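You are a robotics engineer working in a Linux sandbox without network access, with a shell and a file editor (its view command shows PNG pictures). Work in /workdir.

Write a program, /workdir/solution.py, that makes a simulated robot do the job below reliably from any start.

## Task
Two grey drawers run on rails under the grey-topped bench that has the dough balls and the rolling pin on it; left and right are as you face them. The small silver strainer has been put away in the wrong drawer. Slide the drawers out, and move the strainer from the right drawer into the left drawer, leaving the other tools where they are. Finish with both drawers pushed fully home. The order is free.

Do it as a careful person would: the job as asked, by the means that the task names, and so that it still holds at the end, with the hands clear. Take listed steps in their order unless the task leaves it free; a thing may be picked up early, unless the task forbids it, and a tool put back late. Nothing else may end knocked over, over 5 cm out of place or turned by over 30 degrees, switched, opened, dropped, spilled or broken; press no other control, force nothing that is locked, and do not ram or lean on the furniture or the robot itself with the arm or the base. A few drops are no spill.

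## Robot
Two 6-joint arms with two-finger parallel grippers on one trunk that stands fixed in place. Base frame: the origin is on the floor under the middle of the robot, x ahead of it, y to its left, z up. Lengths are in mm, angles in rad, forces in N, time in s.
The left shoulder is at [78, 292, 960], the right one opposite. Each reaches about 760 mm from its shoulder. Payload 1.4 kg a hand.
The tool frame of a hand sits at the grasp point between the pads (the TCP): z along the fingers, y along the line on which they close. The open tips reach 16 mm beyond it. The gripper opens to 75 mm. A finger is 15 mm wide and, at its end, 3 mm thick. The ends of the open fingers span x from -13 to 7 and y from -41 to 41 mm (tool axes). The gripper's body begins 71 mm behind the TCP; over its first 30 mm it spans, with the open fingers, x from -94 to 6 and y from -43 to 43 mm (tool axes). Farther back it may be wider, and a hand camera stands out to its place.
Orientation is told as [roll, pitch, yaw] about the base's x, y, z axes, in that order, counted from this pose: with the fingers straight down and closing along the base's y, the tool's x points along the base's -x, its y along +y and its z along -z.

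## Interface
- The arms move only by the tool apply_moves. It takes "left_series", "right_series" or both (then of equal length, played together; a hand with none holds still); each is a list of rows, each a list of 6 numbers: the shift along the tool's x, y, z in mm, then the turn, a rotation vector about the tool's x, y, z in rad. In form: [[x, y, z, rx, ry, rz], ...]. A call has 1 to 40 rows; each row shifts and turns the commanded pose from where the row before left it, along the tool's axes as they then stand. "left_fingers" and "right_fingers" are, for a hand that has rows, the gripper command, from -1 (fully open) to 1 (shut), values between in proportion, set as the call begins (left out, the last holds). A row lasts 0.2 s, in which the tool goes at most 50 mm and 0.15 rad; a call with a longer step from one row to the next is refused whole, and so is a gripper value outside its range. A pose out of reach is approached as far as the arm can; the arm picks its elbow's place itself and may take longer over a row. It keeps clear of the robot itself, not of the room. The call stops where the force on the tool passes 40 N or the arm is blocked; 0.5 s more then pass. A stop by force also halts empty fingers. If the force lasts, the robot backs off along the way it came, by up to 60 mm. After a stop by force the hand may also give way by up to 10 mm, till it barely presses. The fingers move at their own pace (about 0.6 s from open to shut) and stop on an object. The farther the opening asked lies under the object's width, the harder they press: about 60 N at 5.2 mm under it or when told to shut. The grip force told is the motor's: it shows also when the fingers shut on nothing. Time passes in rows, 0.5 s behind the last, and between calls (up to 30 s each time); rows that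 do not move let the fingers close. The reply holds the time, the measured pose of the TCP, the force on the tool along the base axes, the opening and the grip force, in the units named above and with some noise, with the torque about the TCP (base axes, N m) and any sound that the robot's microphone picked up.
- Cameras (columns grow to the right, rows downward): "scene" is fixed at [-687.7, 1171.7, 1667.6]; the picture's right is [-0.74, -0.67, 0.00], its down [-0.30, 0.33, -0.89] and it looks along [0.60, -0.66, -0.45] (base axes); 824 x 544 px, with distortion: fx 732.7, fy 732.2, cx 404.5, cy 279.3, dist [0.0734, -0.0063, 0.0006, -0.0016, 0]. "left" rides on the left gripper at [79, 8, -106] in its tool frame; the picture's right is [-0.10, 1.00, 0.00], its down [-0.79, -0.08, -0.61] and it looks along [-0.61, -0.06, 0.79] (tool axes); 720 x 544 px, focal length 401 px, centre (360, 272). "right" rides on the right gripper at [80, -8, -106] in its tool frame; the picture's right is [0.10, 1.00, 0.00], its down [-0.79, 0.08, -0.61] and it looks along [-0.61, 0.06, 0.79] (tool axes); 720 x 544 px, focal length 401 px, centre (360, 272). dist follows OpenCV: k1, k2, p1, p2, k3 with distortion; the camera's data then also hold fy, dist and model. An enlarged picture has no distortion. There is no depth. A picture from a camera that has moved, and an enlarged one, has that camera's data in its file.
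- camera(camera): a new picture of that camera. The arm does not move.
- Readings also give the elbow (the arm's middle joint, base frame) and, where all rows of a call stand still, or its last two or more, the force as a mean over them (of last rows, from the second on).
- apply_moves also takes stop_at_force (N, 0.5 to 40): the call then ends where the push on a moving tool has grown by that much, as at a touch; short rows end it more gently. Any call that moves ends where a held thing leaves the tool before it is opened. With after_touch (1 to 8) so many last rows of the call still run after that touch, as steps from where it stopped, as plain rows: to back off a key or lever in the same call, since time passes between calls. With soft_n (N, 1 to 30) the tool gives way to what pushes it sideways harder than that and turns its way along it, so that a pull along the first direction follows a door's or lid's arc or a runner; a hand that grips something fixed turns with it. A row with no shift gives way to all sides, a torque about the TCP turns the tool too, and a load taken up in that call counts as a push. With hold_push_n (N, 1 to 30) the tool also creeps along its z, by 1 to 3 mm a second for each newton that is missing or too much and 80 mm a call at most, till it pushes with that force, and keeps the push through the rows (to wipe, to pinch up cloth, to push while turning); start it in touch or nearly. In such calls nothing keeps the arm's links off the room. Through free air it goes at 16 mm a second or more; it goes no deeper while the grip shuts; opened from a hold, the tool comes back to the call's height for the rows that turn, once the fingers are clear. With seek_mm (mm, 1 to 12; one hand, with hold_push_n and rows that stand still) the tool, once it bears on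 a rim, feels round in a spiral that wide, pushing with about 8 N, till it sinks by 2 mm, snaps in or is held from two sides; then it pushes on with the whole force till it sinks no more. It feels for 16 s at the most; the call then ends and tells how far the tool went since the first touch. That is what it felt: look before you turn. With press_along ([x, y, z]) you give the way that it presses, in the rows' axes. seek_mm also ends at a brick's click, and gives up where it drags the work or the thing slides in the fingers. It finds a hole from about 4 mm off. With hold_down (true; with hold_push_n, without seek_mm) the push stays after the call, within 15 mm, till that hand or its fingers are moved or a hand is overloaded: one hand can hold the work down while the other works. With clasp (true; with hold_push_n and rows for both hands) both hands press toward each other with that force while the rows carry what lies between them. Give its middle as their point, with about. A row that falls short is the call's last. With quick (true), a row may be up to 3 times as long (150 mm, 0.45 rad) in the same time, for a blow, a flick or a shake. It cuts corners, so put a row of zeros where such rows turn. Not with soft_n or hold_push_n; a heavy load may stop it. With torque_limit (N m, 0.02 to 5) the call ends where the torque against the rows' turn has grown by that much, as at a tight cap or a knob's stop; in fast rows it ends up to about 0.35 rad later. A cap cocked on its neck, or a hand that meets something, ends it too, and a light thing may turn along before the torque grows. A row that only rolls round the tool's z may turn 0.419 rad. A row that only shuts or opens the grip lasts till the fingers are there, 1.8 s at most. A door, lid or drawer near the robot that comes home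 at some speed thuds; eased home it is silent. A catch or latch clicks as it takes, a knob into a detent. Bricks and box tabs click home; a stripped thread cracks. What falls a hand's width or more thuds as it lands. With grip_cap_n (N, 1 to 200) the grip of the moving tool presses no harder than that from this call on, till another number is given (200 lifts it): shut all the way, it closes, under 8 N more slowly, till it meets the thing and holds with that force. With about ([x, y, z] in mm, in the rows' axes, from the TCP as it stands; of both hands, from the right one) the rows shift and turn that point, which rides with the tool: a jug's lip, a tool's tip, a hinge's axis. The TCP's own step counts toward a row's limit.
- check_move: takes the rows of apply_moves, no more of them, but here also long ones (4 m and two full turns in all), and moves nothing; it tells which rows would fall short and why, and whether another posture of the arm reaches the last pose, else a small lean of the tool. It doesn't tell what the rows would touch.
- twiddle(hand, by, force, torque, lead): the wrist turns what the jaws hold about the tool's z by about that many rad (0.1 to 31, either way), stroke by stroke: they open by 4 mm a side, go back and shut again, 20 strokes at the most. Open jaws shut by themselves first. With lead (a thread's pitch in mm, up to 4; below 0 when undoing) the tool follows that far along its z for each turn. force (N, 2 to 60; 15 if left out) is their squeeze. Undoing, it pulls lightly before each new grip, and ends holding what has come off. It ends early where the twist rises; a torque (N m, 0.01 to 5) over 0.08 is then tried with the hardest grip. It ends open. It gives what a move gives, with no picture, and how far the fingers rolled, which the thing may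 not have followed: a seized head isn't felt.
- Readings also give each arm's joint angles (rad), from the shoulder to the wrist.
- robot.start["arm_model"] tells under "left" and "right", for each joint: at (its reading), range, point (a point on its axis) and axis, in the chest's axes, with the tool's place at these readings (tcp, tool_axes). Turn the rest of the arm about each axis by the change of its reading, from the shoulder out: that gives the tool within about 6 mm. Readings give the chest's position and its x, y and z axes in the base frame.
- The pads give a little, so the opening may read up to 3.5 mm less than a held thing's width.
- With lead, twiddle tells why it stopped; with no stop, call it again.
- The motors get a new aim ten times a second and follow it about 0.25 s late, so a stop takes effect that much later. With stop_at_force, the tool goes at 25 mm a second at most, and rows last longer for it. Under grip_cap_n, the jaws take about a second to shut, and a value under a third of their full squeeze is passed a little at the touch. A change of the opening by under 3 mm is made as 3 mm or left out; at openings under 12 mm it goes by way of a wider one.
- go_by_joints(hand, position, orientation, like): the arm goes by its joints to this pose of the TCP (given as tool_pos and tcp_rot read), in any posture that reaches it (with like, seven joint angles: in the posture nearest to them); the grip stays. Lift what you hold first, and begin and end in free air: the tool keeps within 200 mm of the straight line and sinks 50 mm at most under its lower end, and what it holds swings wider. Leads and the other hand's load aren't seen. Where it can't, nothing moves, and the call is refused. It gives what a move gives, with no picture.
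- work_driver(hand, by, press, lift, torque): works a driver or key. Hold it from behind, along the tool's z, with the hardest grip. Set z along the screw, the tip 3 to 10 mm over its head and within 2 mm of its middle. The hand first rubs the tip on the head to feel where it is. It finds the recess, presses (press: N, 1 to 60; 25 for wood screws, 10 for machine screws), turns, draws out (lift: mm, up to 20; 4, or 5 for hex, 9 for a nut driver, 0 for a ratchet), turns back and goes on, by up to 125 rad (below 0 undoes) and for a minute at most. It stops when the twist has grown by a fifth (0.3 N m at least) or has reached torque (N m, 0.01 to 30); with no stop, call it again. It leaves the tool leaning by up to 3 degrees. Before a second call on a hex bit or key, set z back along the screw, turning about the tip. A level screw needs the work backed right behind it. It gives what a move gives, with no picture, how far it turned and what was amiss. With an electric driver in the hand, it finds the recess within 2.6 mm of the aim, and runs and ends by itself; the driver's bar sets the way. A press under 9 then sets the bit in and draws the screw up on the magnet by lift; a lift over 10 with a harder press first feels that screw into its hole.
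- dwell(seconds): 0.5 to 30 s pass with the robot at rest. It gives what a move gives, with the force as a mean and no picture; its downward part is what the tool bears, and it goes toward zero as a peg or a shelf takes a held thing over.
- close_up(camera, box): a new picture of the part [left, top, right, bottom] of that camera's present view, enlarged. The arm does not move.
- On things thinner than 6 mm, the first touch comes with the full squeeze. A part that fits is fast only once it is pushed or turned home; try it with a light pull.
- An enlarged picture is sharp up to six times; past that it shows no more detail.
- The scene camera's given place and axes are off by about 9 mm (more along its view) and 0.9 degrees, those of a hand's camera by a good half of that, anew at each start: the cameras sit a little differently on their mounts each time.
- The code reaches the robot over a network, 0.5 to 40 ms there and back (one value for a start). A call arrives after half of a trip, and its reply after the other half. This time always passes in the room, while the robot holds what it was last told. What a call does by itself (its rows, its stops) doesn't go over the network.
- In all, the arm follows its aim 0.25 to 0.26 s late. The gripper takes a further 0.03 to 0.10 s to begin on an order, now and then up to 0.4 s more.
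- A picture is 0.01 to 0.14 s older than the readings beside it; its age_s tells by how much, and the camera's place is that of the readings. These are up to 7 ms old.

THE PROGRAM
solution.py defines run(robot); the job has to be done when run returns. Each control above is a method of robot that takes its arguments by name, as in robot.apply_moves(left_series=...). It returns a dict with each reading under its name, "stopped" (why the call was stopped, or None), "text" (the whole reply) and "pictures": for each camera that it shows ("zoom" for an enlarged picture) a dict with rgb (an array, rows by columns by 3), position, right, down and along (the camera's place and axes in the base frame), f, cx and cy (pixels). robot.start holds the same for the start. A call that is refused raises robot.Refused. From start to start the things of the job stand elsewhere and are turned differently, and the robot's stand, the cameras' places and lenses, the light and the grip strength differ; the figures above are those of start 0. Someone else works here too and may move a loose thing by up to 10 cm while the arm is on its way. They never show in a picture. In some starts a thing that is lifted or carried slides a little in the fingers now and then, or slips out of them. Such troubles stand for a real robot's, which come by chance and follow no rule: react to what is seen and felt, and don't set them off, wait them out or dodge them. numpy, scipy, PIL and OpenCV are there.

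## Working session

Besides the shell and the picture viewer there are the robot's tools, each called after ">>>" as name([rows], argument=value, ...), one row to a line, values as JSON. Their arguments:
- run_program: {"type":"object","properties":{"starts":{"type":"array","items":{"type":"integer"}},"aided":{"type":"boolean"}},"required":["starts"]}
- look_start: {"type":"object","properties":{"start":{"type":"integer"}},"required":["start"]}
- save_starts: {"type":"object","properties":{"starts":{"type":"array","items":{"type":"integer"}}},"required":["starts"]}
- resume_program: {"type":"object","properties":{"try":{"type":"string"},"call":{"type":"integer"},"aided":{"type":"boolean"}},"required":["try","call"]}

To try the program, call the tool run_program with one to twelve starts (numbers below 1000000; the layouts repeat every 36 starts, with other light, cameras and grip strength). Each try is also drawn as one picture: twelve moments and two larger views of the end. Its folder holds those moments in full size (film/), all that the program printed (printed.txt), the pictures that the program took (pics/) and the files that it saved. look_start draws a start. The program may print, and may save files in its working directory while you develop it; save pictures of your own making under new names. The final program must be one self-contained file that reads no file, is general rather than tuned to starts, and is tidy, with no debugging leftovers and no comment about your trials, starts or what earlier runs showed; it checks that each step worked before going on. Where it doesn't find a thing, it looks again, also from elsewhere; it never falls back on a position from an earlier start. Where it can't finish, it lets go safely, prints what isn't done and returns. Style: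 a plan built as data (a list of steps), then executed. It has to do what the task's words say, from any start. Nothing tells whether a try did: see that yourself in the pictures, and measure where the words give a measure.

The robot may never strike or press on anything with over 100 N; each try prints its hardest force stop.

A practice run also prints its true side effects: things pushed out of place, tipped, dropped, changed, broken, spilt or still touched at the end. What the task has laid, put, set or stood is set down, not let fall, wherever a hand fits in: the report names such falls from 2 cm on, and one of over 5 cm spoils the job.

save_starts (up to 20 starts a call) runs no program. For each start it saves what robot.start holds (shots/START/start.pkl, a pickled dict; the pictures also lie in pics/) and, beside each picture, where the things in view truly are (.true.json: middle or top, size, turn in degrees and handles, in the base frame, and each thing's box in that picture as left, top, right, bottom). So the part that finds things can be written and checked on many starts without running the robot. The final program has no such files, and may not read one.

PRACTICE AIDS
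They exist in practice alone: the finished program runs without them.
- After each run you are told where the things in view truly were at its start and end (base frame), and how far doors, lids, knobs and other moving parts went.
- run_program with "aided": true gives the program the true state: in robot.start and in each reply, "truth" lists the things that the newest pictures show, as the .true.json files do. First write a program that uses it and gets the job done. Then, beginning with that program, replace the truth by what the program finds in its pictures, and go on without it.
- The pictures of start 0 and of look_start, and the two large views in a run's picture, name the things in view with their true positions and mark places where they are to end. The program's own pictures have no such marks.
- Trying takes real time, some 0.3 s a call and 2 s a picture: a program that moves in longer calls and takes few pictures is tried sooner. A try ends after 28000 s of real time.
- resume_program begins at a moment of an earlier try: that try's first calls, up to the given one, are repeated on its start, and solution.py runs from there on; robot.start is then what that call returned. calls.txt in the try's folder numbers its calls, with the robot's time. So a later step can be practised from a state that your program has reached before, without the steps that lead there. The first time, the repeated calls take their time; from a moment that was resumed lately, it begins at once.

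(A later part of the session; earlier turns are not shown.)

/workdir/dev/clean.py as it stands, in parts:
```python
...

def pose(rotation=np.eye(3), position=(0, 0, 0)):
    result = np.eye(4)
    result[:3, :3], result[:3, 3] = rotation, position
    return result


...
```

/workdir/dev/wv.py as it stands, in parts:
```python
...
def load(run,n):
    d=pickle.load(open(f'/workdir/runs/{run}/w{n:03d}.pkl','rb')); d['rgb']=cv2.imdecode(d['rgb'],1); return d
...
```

>>> run_program(starts=[1008,1009,1010,1011,1012,1013,1014,1015,1016,1017,1018,1019], aided=false)

```text
start 1008: the program ran to its end; ended at 473 s after 535 calls; force stops 0; side effects: none; picture: runs/021_start1008/film.png
truly, at the start (base frame, mm): right shaping bench drawer middle [740.0, -130.0, 723.0], slid to 0.0 (shut 0.0, open 320.0); left shaping bench drawer middle [740.0, 230.0, 723.0], slid to 0.0 (shut 0.0, open 320.0)
truly, at the end (base frame, mm): right shaping bench drawer middle [740.0, -130.0, 723.0], slid to 0.0 (shut 0.0, open 320.0); left shaping bench drawer middle [740.0, 230.0, 723.0], slid to 0.1 (shut 0.0, open 320.0); tea strainer middle [840.0, 278.0, 720.0], turned 9.0 degrees; rolling pin middle [690.0, 380.0, 908.0], turned -90.0 degrees
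truly, parts that move: right shaping bench drawer slides from 0 (shut) to 320 (open) mm: 0 at the start, 0 to 309.6 on the way, 0 at the end; left shaping bench drawer slides from 0 (shut) to 320 (open) mm: 0 at the start, 0 to 297.3 on the way, 0.1 at the end
The strainer lies in the left drawer, and both drawers are home.

start 1009: the program ran to its end; ended at 432 s after 462 calls; force stops 0; side effects: none; picture: runs/021_start1009/film.png
truly, at the start (base frame, mm): right shaping bench drawer middle [790.0, -180.0, 723.0], slid to 0.0 (shut 0.0, open 320.0); left shaping bench drawer middle [790.0, 180.0, 723.0], slid to 0.0 (shut 0.0, open 320.0); tea strainer middle [841.0, -180.0, 720.0], turned -178.0 degrees; rolling pin middle [740.0, 330.0, 908.0], turned -90.0 degrees; flour bowl middle [800.0, -280.0, 915.0], turned -180.0 degrees
truly, at the end (base frame, mm): right shaping bench drawer middle [790.0, -180.0, 723.0], slid to 0.0 (shut 0.0, open 320.0); left shaping bench drawer middle [790.0, 180.0, 723.0], slid to 0.0 (shut 0.0, open 320.0); tea strainer middle [785.0, 128.0, 728.0], turned 176.0 degrees
truly, parts that move: right shaping bench drawer slides from 0 (shut) to 320 (open) mm: 0 at the start, 0 to 316.5 on the way, 0 at the end; left shaping bench drawer slides from 0 (shut) to 320 (open) mm: 0 at the start, 0 to 302.1 on the way, 0 at the end
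The strainer lies in the left drawer, and both drawers are home.

start 1010: the program ran to its end; ended at 390 s after 436 calls; force stops 0; side effects: none; picture: runs/021_start1010/film.png
truly, at the start (base frame, mm): right shaping bench drawer middle [827.0, 360.0, 723.0], slid to 0.0 (shut 0.0, open 320.0); left shaping bench drawer middle [573.0, 615.0, 723.0], slid to 0.0 (shut 0.0, open 320.0); rolling pin middle [431.0, 686.0, 908.0], turned -45.0 degrees
truly, at the end (base frame, mm): right shaping bench drawer middle [827.0, 360.0, 723.0], slid to 0.0 (shut 0.0, open 320.0); left shaping bench drawer middle [573.0, 615.0, 723.0], slid to 0.0 (shut 0.0, open 320.0); rolling pin middle [431.0, 686.0, 908.0], turned -45.0 degrees
truly, parts that move: right shaping bench drawer slides from 0 (shut) to 320 (open) mm: 0 at the start, 0 to 307.2 on the way, 0 at the end; left shaping bench drawer slides from 0 (shut) to 320 (open) mm: 0 at the start, 0 to 245.7 on the way, 0 at the end
The strainer lies in the left drawer, and both drawers are home.

start 1011: the program ran to its end; ended at 565 s after 611 calls; force stops 0; side effects: none; picture: runs/021_start1011/film.png
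truly, at the start (base frame, mm): right shaping bench drawer middle [740.0, -130.0, 723.0], slid to 0.0 (shut 0.0, open 320.0); left shaping bench drawer middle [740.0, 230.0, 723.0], slid to 0.0 (shut 0.0, open 320.0); rolling pin middle [690.0, 380.0, 908.0], turned -90.0 degrees
truly, at the end (base frame, mm): right shaping bench drawer middle [740.0, -130.0, 723.0], slid to 0.0 (shut 0.0, open 320.0); left shaping bench drawer middle [740.0, 230.0, 723.0], slid to 0.0 (shut 0.0, open 320.0); tea strainer middle [892.0, 264.0, 720.0], turned 172.0 degrees; rolling pin middle [690.0, 380.0, 908.0], turned -90.0 degrees
truly, parts that move: right shaping bench drawer slides from 0 (shut) to 320 (open) mm: 0 at the start, 0 to 303.6 on the way, 0 at the end; left shaping bench drawer slides from 0 (shut) to 320 (open) mm: 0 at the start, 0 to 314.2 on the way, 0 at the end
Trying to move the strainer into the left drawer: the left arm can't reach
The strainer lies in the left drawer, and both drawers are home.

start 1012: the program ran to its end; ended at 1008 s after 952 calls; force stops 0; side effects: none; picture: runs/021_start1012/film.png
truly, at the start (base frame, mm): right shaping bench drawer middle [690.0, -130.0, 723.0], slid to 0.0 (shut 0.0, open 320.0); left shaping bench drawer middle [690.0, 230.0, 723.0], slid to 0.0 (shut 0.0, open 320.0); rolling pin middle [640.0, 380.0, 908.0], turned -90.0 degrees; flour bowl middle [700.0, -230.0, 915.0], turned -180.0 degrees; pastry brush middle [770.0, 450.0, 886.0], turned -100.0 degrees; dough in a tub middle [750.0, -500.0, 907.0], turned 180.0 degrees; dough tub middle [750.0, -500.0, 944.0], turned -90.0 degrees; dough ball middle [720.0, 50.0, 899.0]; dough tub lid middle [750.0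, -500.0, 1003.0], turned -90.0 degrees; whisk middle [772.0, 230.0, 723.0], turned 179.0 degrees
truly, at the end (base frame, mm): right shaping bench drawer middle [690.0, -130.0, 723.0], slid to 0.0 (shut 0.0, open 320.0); left shaping bench drawer middle [690.0, 230.0, 723.0], slid to 0.0 (shut 0.0, open 320.0); rolling pin middle [640.0, 380.0, 908.0], turned -90.0 degrees
truly, parts that move: right shaping bench drawer slides from 0 (shut) to 320 (open) mm: 0 at the start, 0 to 262.4 on the way, 0 at the end; left shaping bench drawer slides from 0 (shut) to 320 (open) mm: 0 at the start, 0 to 268.7 on the way, 0 at the end
Trying to move the strainer into the left drawer: the left arm was stopped: stopped in row 2 (left hand): the held thing left the tool; the commanded pose is now the measured one
Trying to move the strainer into the left drawer: the left arm was stopped: stopped in row 2 (left hand): the held thing left the tool; the commanded pose is now the measured one
Trying to move the strainer into the left drawer: the strainer was not seen
Trying to move the strainer into the left drawer: the strainer was not seen
The strainer lies in the left drawer, and both drawers are home.

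start 1013: the program ran to its end; ended at 695 s after 737 calls; force stops 0; side effects: none; picture: runs/021_start1013/film.png
truly, at the start (base frame, mm): right shaping bench drawer middle [790.0, -80.0, 723.0], slid to 0.0 (shut 0.0, open 320.0); left shaping bench drawer middle [790.0, 280.0, 723.0], slid to 0.0 (shut 0.0, open 320.0); rolling pin middle [740.0, 430.0, 908.0], turned -90.0 degrees; flour bowl middle [800.0, -180.0, 915.0], turned -180.0 degrees
truly, at the end (base frame, mm): right shaping bench drawer middle [790.0, -80.0, 723.0], slid to 0.0 (shut 0.0, open 320.0); left shaping bench drawer middle [790.0, 280.0, 723.0], slid to 0.0 (shut 0.0, open 320.0)
truly, parts that move: right shaping bench drawer slides from 0 (shut) to 320 (open) mm: 0 at the start, 0 to 315.2 on the way, 0 at the end; left shaping bench drawer slides from 0 (shut) to 320 (open) mm: 0 at the start, 0 to 310 on the way, 0 at the end
Trying to move the strainer into the left drawer: the strainer is no longer where it was seen
The strainer lies in the left drawer, and both drawers are home.

start 1014: the program ran to its end; ended at 450 s after 495 calls; force stops 0; side effects: none; picture: runs/021_start1014/film.png
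truly, at the start (base frame, mm): right shaping bench drawer middle [740.0, -180.0, 723.0], slid to 0.0 (shut 0.0, open 320.0); left shaping bench drawer middle [740.0, 180.0, 723.0], slid to 0.0 (shut 0.0, open 320.0); rolling pin middle [690.0, 330.0, 908.0], turned -90.0 degrees; flour bowl middle [750.0, -280.0, 915.0], turned -180.0 degrees; pastry brush middle [820.0, 400.0, 886.0], turned -100.0 degrees
truly, at the end (base frame, mm): right shaping bench drawer middle [740.0, -180.0, 723.0], slid to 0.0 (shut 0.0, open 320.0); left shaping bench drawer middle [740.0, 180.0, 723.0], slid to 0.0 (shut 0.0, open 320.0); tea strainer middle [818.0, 234.0, 720.0], turned 0.0 degrees; rolling pin middle [690.0, 330.0, 908.0], turned -90.0 degrees
truly, parts that move: right shaping bench drawer slides from 0 (shut) to 320 (open) mm: 0 at the start, 0 to 309.2 on the way, 0 at the end; left shaping bench drawer slides from 0 (shut) to 320 (open) mm: 0 at the start, 0 to 312.2 on the way, 0 at the end
The strainer lies in the left drawer, and both drawers are home.

start 1015: the program ran to its end; ended at 445 s after 499 calls; force stops 0; side effects: none; picture: runs/021_start1015/film.png
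truly, at the start (base frame, mm): right shaping bench drawer middle [790.0, -130.0, 723.0], slid to 0.0 (shut 0.0, open 320.0); left shaping bench drawer middle [790.0, 230.0, 723.0], slid to 0.0 (shut 0.0, open 320.0); rolling pin middle [740.0, 380.0, 908.0], turned -90.0 degrees; flour bowl middle [800.0, -230.0, 915.0], turned -180.0 degrees
truly, at the end (base frame, mm): right shaping bench drawer middle [790.0, -130.0, 723.0], slid to 0.0 (shut 0.0, open 320.0); left shaping bench drawer middle [790.0, 230.0, 723.0], slid to 0.0 (shut 0.0, open 320.0)
truly, parts that move: right shaping bench drawer slides from 0 (shut) to 320 (open) mm: 0 at the start, 0 to 320 on the way, 0 at the end; left shaping bench drawer slides from 0 (shut) to 320 (open) mm: 0 at the start, 0 to 317.2 on the way, 0 at the end
The strainer lies in the left drawer, and both drawers are home.

start 1016: the program ran to its end; ended at 581 s after 640 calls; force stops 0; side effects: none; picture: runs/021_start1016/film.png
truly, at the start (base frame, mm): right shaping bench drawer middle [790.0, -130.0, 723.0], slid to 0.0 (shut 0.0, open 320.0); left shaping bench drawer middle [790.0, 230.0, 723.0], slid to 0.0 (shut 0.0, open 320.0)
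truly, at the end (base frame, mm): right shaping bench drawer middle [790.0, -130.0, 723.0], slid to 0.0 (shut 0.0, open 320.0); left shaping bench drawer middle [790.0, 230.0, 723.0], slid to 0.0 (shut 0.0, open 320.0); tea strainer middle [863.0, 280.0, 720.0], turned 0.0 degrees
truly, parts that move: right shaping bench drawer slides from 0 (shut) to 320 (open) mm: 0 at the start, 0 to 317 on the way, 0 at the end; left shaping bench drawer slides from 0 (shut) to 320 (open) mm: 0 at the start, 0 to 310 on the way, 0 at the end
The strainer lies in the left drawer, and both drawers are home.

start 1017: the program ran to its end; ended at 473 s after 500 calls; force stops 0; side effects: none; picture: runs/021_start1017/film.png
truly, at the start (base frame, mm): right shaping bench drawer middle [790.0, -180.0, 723.0], slid to 0.0 (shut 0.0, open 320.0); left shaping bench drawer middle [790.0, 180.0, 723.0], slid to 0.0 (shut 0.0, open 320.0); tea strainer middle [914.0, -180.0, 720.0], turned -178.0 degrees; rolling pin middle [740.0, 330.0, 908.0], turned -90.0 degrees; flour bowl middle [800.0, -280.0, 915.0], turned -180.0 degrees
truly, at the end (base frame, mm): right shaping bench drawer middle [790.0, -180.0, 723.0], slid to 0.0 (shut 0.0, open 320.0); left shaping bench drawer middle [790.0, 180.0, 723.0], slid to 0.0 (shut 0.0, open 320.0); tea strainer middle [795.0, 132.0, 720.0], turned 163.0 degrees
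truly, parts that move: right shaping bench drawer slides from 0 (shut) to 320 (open) mm: 0 at the start, 0 to 320 on the way, 0 at the end; left shaping bench drawer slides from 0 (shut) to 320 (open) mm: 0 at the start, 0 to 314.1 on the way, 0 at the end
The strainer lies in the left drawer, and both drawers are home.

start 1018: the program ran to its end; ended at 429 s after 465 calls; force stops 0; side effects: none; picture: runs/021_start1018/film.png
truly, at the start (base frame, mm): right shaping bench drawer middle [790.0, -180.0, 723.0], slid to 0.0 (shut 0.0, open 320.0); left shaping bench drawer middle [790.0, 180.0, 723.0], slid to 0.0 (shut 0.0, open 320.0); rolling pin middle [740.0, 330.0, 908.0], turned -90.0 degrees; flour bowl middle [800.0, -280.0, 915.0], turned -180.0 degrees
truly, at the end (base frame, mm): right shaping bench drawer middle [790.0, -180.0, 723.0], slid to 0.0 (shut 0.0, open 320.0); left shaping bench drawer middle [790.0, 180.0, 723.0], slid to 0.0 (shut 0.0, open 320.0)
truly, parts that move: right shaping bench drawer slides from 0 (shut) to 320 (open) mm: 0 at the start, 0 to 315.2 on the way, 0 at the end; left shaping bench drawer slides from 0 (shut) to 320 (open) mm: 0 at the start, 0 to 307.8 on the way, 0 at the end
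The strainer lies in the left drawer, and both drawers are home.

start 1019: the program ran to its end; ended at 532 s after 549 calls; force stops 0; side effects: none; picture: runs/021_start1019/film.png
truly, at the start (base frame, mm): right shaping bench drawer middle [790.0, -180.0, 723.0], slid to 0.0 (shut 0.0, open 320.0); left shaping bench drawer middle [790.0, 180.0, 723.0], slid to 0.0 (shut 0.0, open 320.0); tea strainer middle [908.0, -180.0, 720.0], turned -178.0 degrees; rolling pin middle [740.0, 330.0, 908.0], turned -90.0 degrees; flour bowl middle [800.0, -280.0, 915.0], turned -180.0 degrees
truly, at the end (base frame, mm): right shaping bench drawer middle [790.0, -180.0, 723.0], slid to 0.0 (shut 0.0, open 320.0); left shaping bench drawer middle [790.0, 180.0, 723.0], slid to 0.0 (shut 0.0, open 320.0); tea strainer middle [796.0, 125.0, 720.0], turned -175.0 degrees
truly, parts that move: right shaping bench drawer slides from 0 (shut) to 320 (open) mm: 0 at the start, 0 to 309 on the way, 0 at the end; left shaping bench drawer slides from 0 (shut) to 320 (open) mm: 0 at the start, 0 to 306.5 on the way, 0 at the end
Trying to move the strainer into the left drawer: the strainer was missed
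The strainer lies in the left drawer, and both drawers are home.
```

View /workdir/runs/021_start1012/film.png

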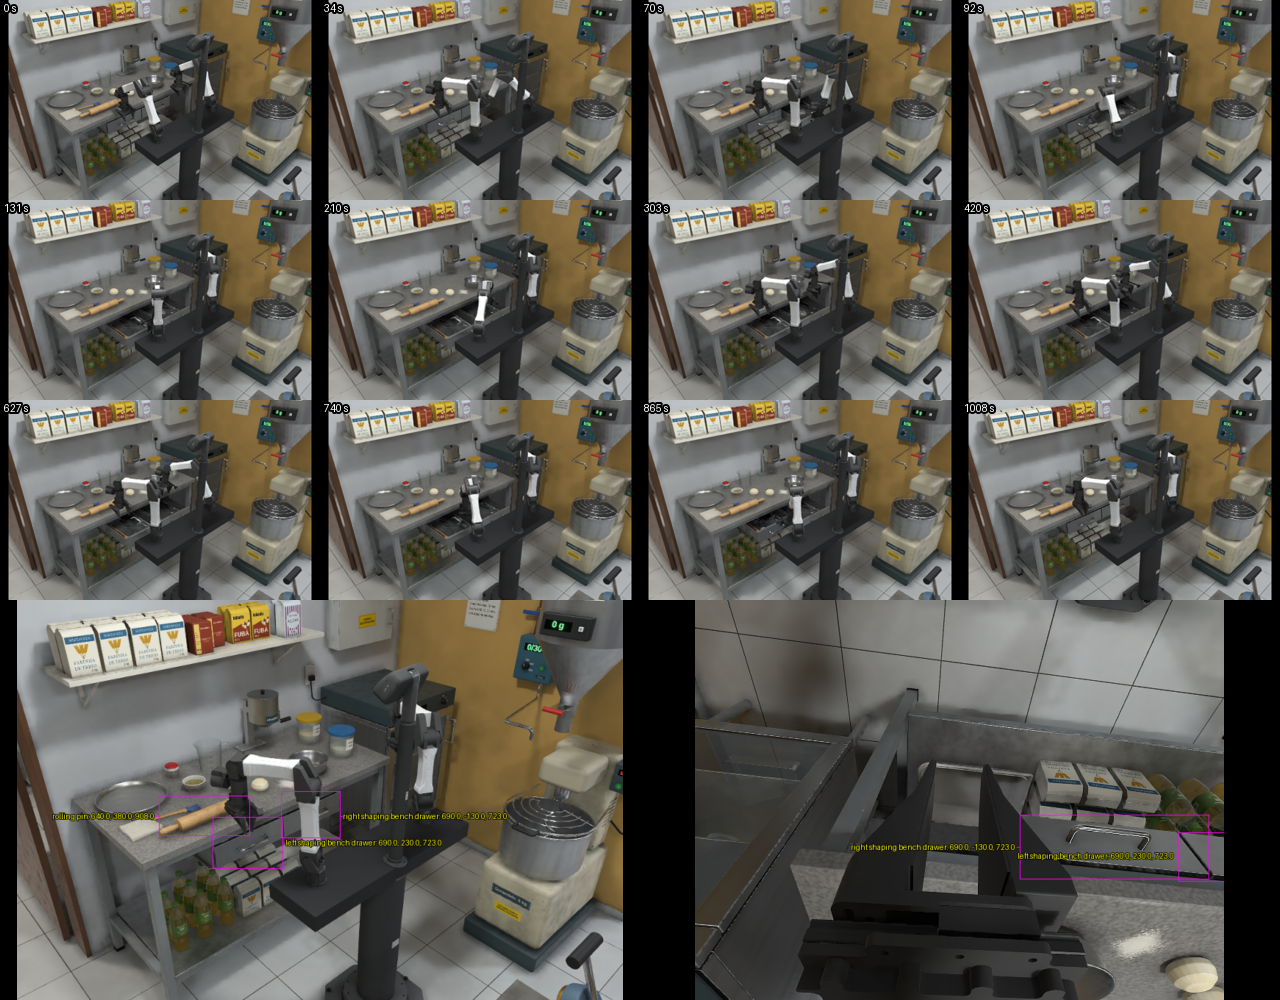

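```bash
cd /workdir/runs/021_start1012; ls; ls pics | wc -l; ls pics | grep png | tr '\n' ' '; grep -n "left the tool\|thud\|sound" calls.txt | head -20; head -5 calls.txt
```

```text
calls.txt
film
film.png
pics
printed.txt
solution.py
192
000_left.png 000_right.png 000_scene.png 005_left.png 008_left.png 014_right.png 016_right.png 019_left.png 023_right.png 034_right.png 063_right.png 069_right.png 1003_right.png 100_right.png 111_left.png 140_left.png 146_left.png 173_left.png 179_left.png 183_left.png 187_left.png 192_left.png 201_right.png 206_right.png 210_right.png 214_right.png 222_left.png 227_left.png 235_left.png 242_left.png 286_left.png 290_left.png 294_left.png 298_left.png 306_right.png 310_right.png 315_right.png 319_right.png 327_left.png 331_left.png 342_left.png 347_left.png 457_left.png 461_left.png 465_left.png 470_left.png 477_right.png 481_right.png 485_right.png 490_right.png 498_left.png 502_left.png 506_left.png 514_right.png 518_right.png 522_right.png 530_left.png 534_left.png 538_left.png 542_left.png 550_right.png 554_right.png 558_right.png 562_right.png 570_left.png 574_left.png 578_left.png 585_right.png 589_right.png 594_right.png 602_left.png 606_left.png 610_left.png 614_left.png 621_right.png 626_right.png 630_right.png 634_right.png 641_left.png 644_left.png 651_left.png 661_left.png 666_left.png 795_left.png 799_left.png 803_left.png 808_left.png 813_left.png 839_left.png 844_left.png 869_left.png 874_left.png 919_left.png 927_right.png 956_right.png 961_right.png 1 0.8 s go_by_joints
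2 0.8 s check_move
3 3.3 s apply_moves
4 5.0 s apply_moves
5 5.0 s camera
```

```bash
cd /workdir/dev; cat > sheet.py <<'E'
import sys,glob,cv2,numpy as np
# sheet.py RUN:n,n,... [cols]
cols=4; items=[]
for a in sys.argv[1:]:
    if ':' not in a: cols=int(a); continue
    run,ns=a.split(':'); d=glob.glob('/workdir/runs/%s_start%s'%tuple(run.split('_')))[0]
    for n in ns.split(','):
        f=glob.glob(d+'/pics/%03d_*.png'%int(n))[0]; im=cv2.imread(f)
        im=(255*(im/255.)**0.75).astype(np.uint8)
        cv2.putText(im,run+' '+f.split('/')[-1][:-4],(5,25),0,0.8,(0,255,255),2); items.append(cv2.resize(im,(720,544)))
while len(items)%cols: items.append(np.zeros_like(items[0]))
S=np.vstack([np.hstack(items[i:i+cols]) for i in range(0,len(items),cols)])
s=min(1,1900/S.shape[1]); cv2.imwrite('/workdir/pics/a.png',cv2.resize(S,None,fx=s,fy=s,interpolation=cv2.INTER_AREA))
E
python3 sheet.py 021_1012:187,210,242,294,315,347,465,485,522,610,630,666,795,799,803,808
```

```text
(no output)
```

View /workdir/pics/a.png

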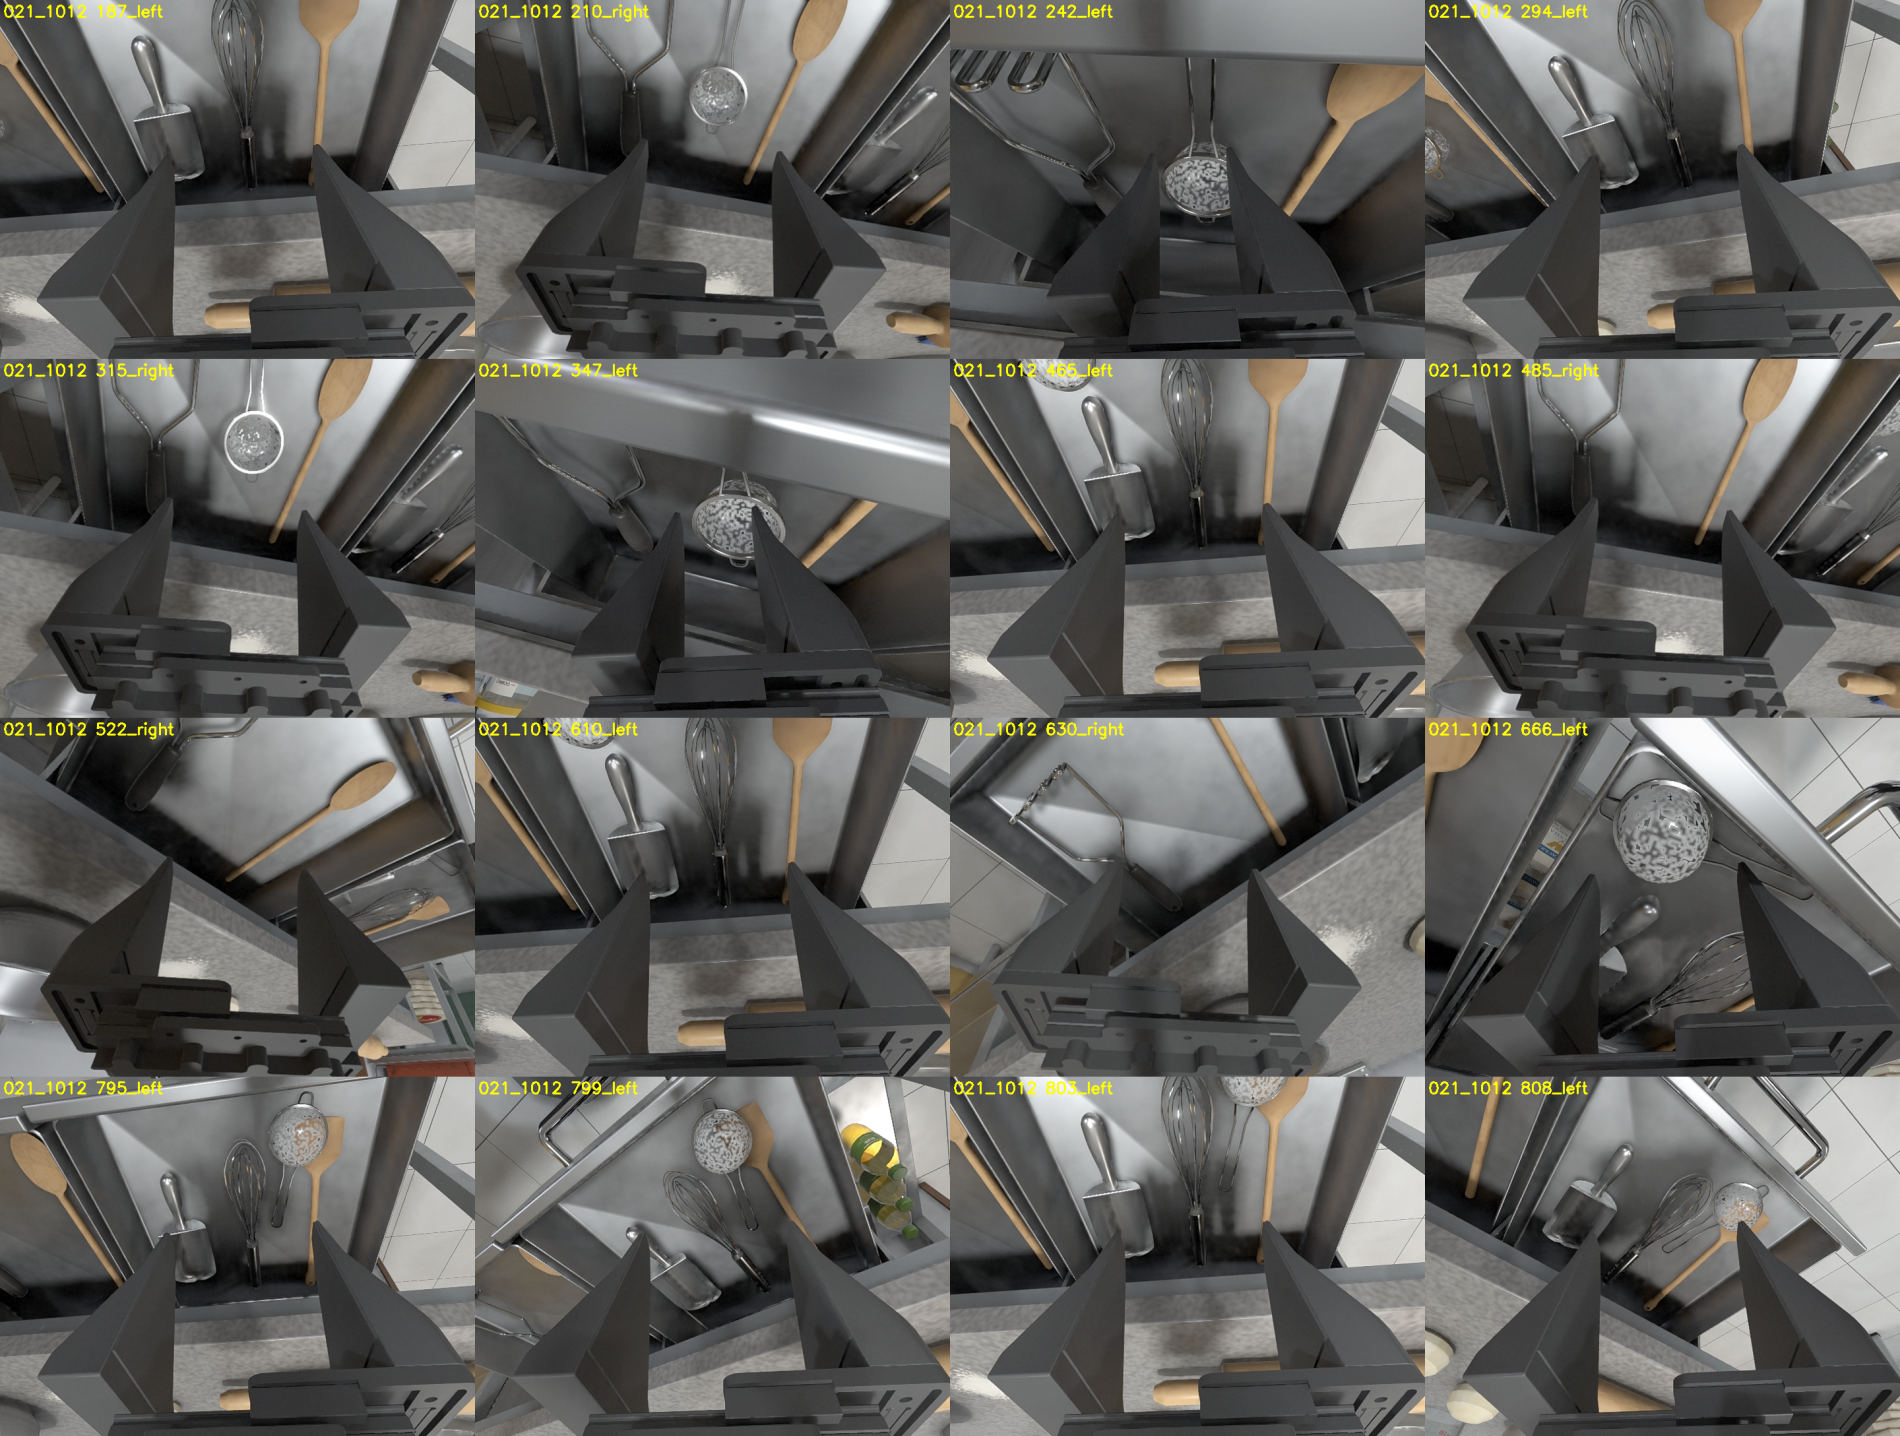

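```bash
cd /workdir/dev; python3 sheet.py 021_1012:457,461,465,470,498,502,506,530,534,538,542,570,602,606,610,614; sed -n 225,262p ../runs/021_start1012/calls.txt | tr '\n' ';'; echo; sed -n 345,450p ../runs/021_start1012/calls.txt | tr '\n' ';'
```

```text
225 223.0 s check_move;226 223.9 s apply_moves;227 225.8 s apply_moves;228 226.6 s go_by_joints;229 226.6 s check_move;230 227.5 s apply_moves;231 227.5 s check_move;232 228.6 s apply_moves;233 228.6 s check_move;234 229.8 s apply_moves;235 229.8 s check_move;236 230.9 s apply_moves;237 230.9 s check_move;238 232.0 s apply_moves;239 232.0 s check_move;240 233.6 s apply_moves;241 234.4 s go_by_joints;242 235.7 s apply_moves;243 236.4 s go_by_joints;244 237.9 s apply_moves;245 237.9 s check_move;246 238.8 s apply_moves;247 238.8 s check_move;248 240.0 s apply_moves;249 240.0 s check_move;250 240.9 s apply_moves;251 242.0 s go_by_joints;252 242.2 s check_move;253 245.7 s apply_moves;254 247.4 s apply_moves;255 247.4 s camera;256 248.9 s go_by_joints;257 249.0 s check_move;258 251.2 s apply_moves;259 251.2 s camera;260 252.6 s go_by_joints;261 252.7 s check_move;262 254.4 s apply_moves;
345 344.2 s check_move;346 345.1 s apply_moves;347 345.1 s check_move;348 346.0 s apply_moves;349 346.0 s check_move;350 346.9 s apply_moves;351 346.9 s check_move;352 347.9 s apply_moves;353 347.9 s check_move;354 348.8 s apply_moves;355 348.8 s check_move;356 349.7 s apply_moves;357 349.7 s check_move;358 350.6 s apply_moves;359 350.6 s check_move;360 351.7 s apply_moves;361 351.7 s check_move;362 352.6 s apply_moves;363 352.6 s check_move;364 353.5 s apply_moves;365 353.5 s check_move;366 354.4 s apply_moves;367 354.4 s check_move;368 355.4 s apply_moves;369 355.4 s check_move;370 356.3 s apply_moves;371 356.3 s check_move;372 357.2 s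 apply_moves;373 357.2 s check_move;374 358.1 s apply_moves;375 358.2 s check_move;376 359.1 s apply_moves;377 359.1 s check_move;378 360.0 s apply_moves;379 360.0 s check_move;380 360.9 s apply_moves;381 360.9 s check_move;382 362.1 s apply_moves;383 362.1 s check_move;384 363.0 s apply_moves;385 363.0 s check_move;386 363.9 s apply_moves;387 363.9 s check_move;388 364.8 s apply_moves;389 364.8 s check_move;390 366.0 s apply_moves;391 366.0 s check_move;392 366.9 s apply_moves;393 366.9 s check_move;394 367.8 s apply_moves;395 367.8 s check_move;396 368.7 s apply_moves;397 368.8 s check_move;398 369.7 s apply_moves;399 369.7 s check_move;400 370.6 s apply_moves;401 370.6 s check_move;402 371.6 s apply_moves;403 372.3 s go_by_joints;404 373.6 s apply_moves;405 374.3 s go_by_joints;406 375.9 s apply_moves;407 375.9 s check_move;408 376.8 s apply_moves;409 376.8 s check_move;410 377.9 s apply_moves;411 377.9 s check_move;412 379.0 s apply_moves;413 379.0 s check_move;414 380.0 s apply_moves;415 381.1 s go_by_joints;416 381.3 s check_move;417 385.2 s apply_moves;418 386.9 s apply_moves;419 386.9 s camera;420 388.3 s go_by_joints;421 388.5 s check_move;422 390.4 s apply_moves;423 390.4 s camera;424 391.8 s go_by_joints;425 392.0 s check_move;426 393.9 s apply_moves;427 393.9 s camera;428 395.2 s go_by_joints;429 395.4 s check_move;430 398.5 s apply_moves;431 398.6 s camera;432 400.4 s go_by_joints;433 400.6 s check_move;434 405.3 s apply_moves;435 406.1 s go_by_joints;436 406.2 s check_move;437 409.5 s apply_moves;438 409.5 s camera;439 411.0 s go_by_joints;440 411.1 s check_move;441 413.7 s apply_moves;442 413.7 s camera;443 415.0 s go_by_joints;444 415.2 s check_move;445 418.1 s apply_moves;446 418.1 s camera;447 419.4 s go_by_joints;448 419.6 s check_move;449 421.3 s apply_moves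;450 421.3 s camera;
```

View /workdir/pics/a.png

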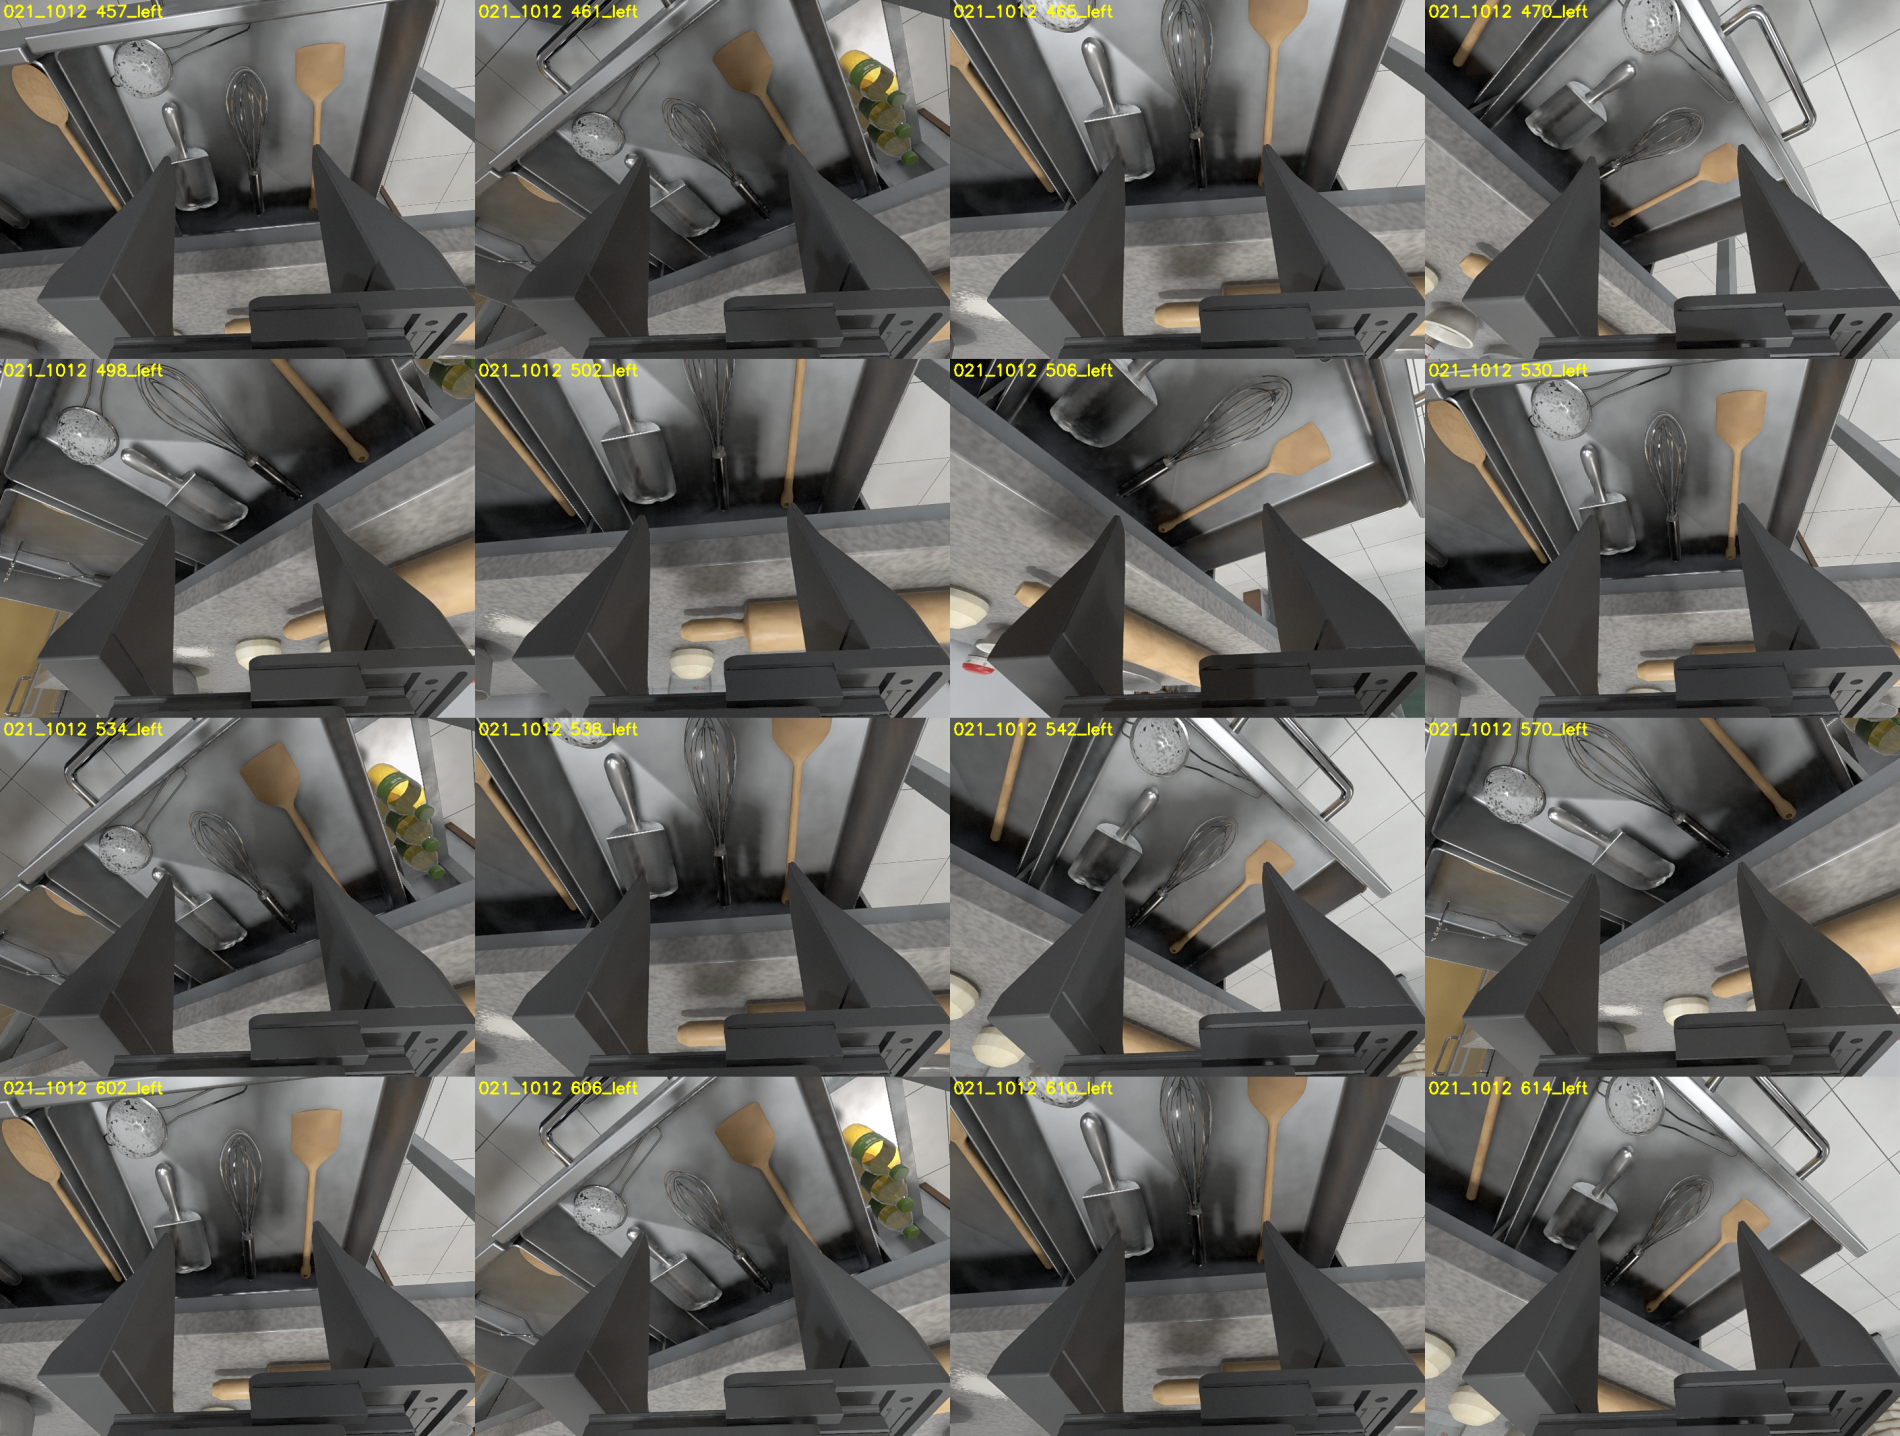

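```bash
cd /workdir/dev; cat > lastlook.py <<'E'
import sys,glob,cv2,json,numpy as np,os
# first and last overhead look into the left drawer, and last into the right
items=[]
for d in sorted(sum([glob.glob('/workdir/runs/%s_start*'%r) for r in sys.argv[1:2]],[])):
    if len(sys.argv)>2 and d.split('start')[1] not in sys.argv[2].split(','): continue
    fs=sorted([f for f in glob.glob(d+'/pics/*.png') if 'scene' not in f],key=lambda f:int(os.path.basename(f).split('_')[0]))
    J=[json.load(open(f[:-4]+'.json')) for f in fs]
    ns=[int(os.path.basename(f).split('_')[0]) for f in fs]
    # runs of four pictures in quick succession = surveys
    groups=[];cur=[0]
    for i in range(1,len(fs)):
        if ns[i]-ns[i-1]<=6 and fs[i].split('_')[-1]==fs[i-1].split('_')[-1] and J[i]['position'][2]>940: cur.append(i)
        else: groups.append(cur);cur=[i]
    groups.append(cur); groups=[g for g in groups if len(g)>=4 and ns[g[0]]>60]
    pick=[groups[0][-4] if len(groups[0])<8 else groups[0][-8],groups[-1][0]]
    for i in pick:
        im=cv2.imread(fs[i]); im=(255*(im/255.)**0.75).astype(np.uint8)[:400]
        cv2.putText(im,d.split('/')[-1]+' '+os.path.basename(fs[i])[:-4],(5,385),0,0.8,(0,255,255),2); items.append(im)
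cols=4
while len(items)%cols: items.append(np.zeros_like(items[0]))
S=np.vstack([np.hstack(items[i:i+cols]) for i in range(0,len(items),cols)])
s=min(1,1900/S.shape[1]); cv2.imwrite('/workdir/pics/a.png',cv2.resize(S,None,fx=s,fy=s,interpolation=cv2.INTER_AREA))
E
python3 lastlook.py 021
```

```text
(no output)
```

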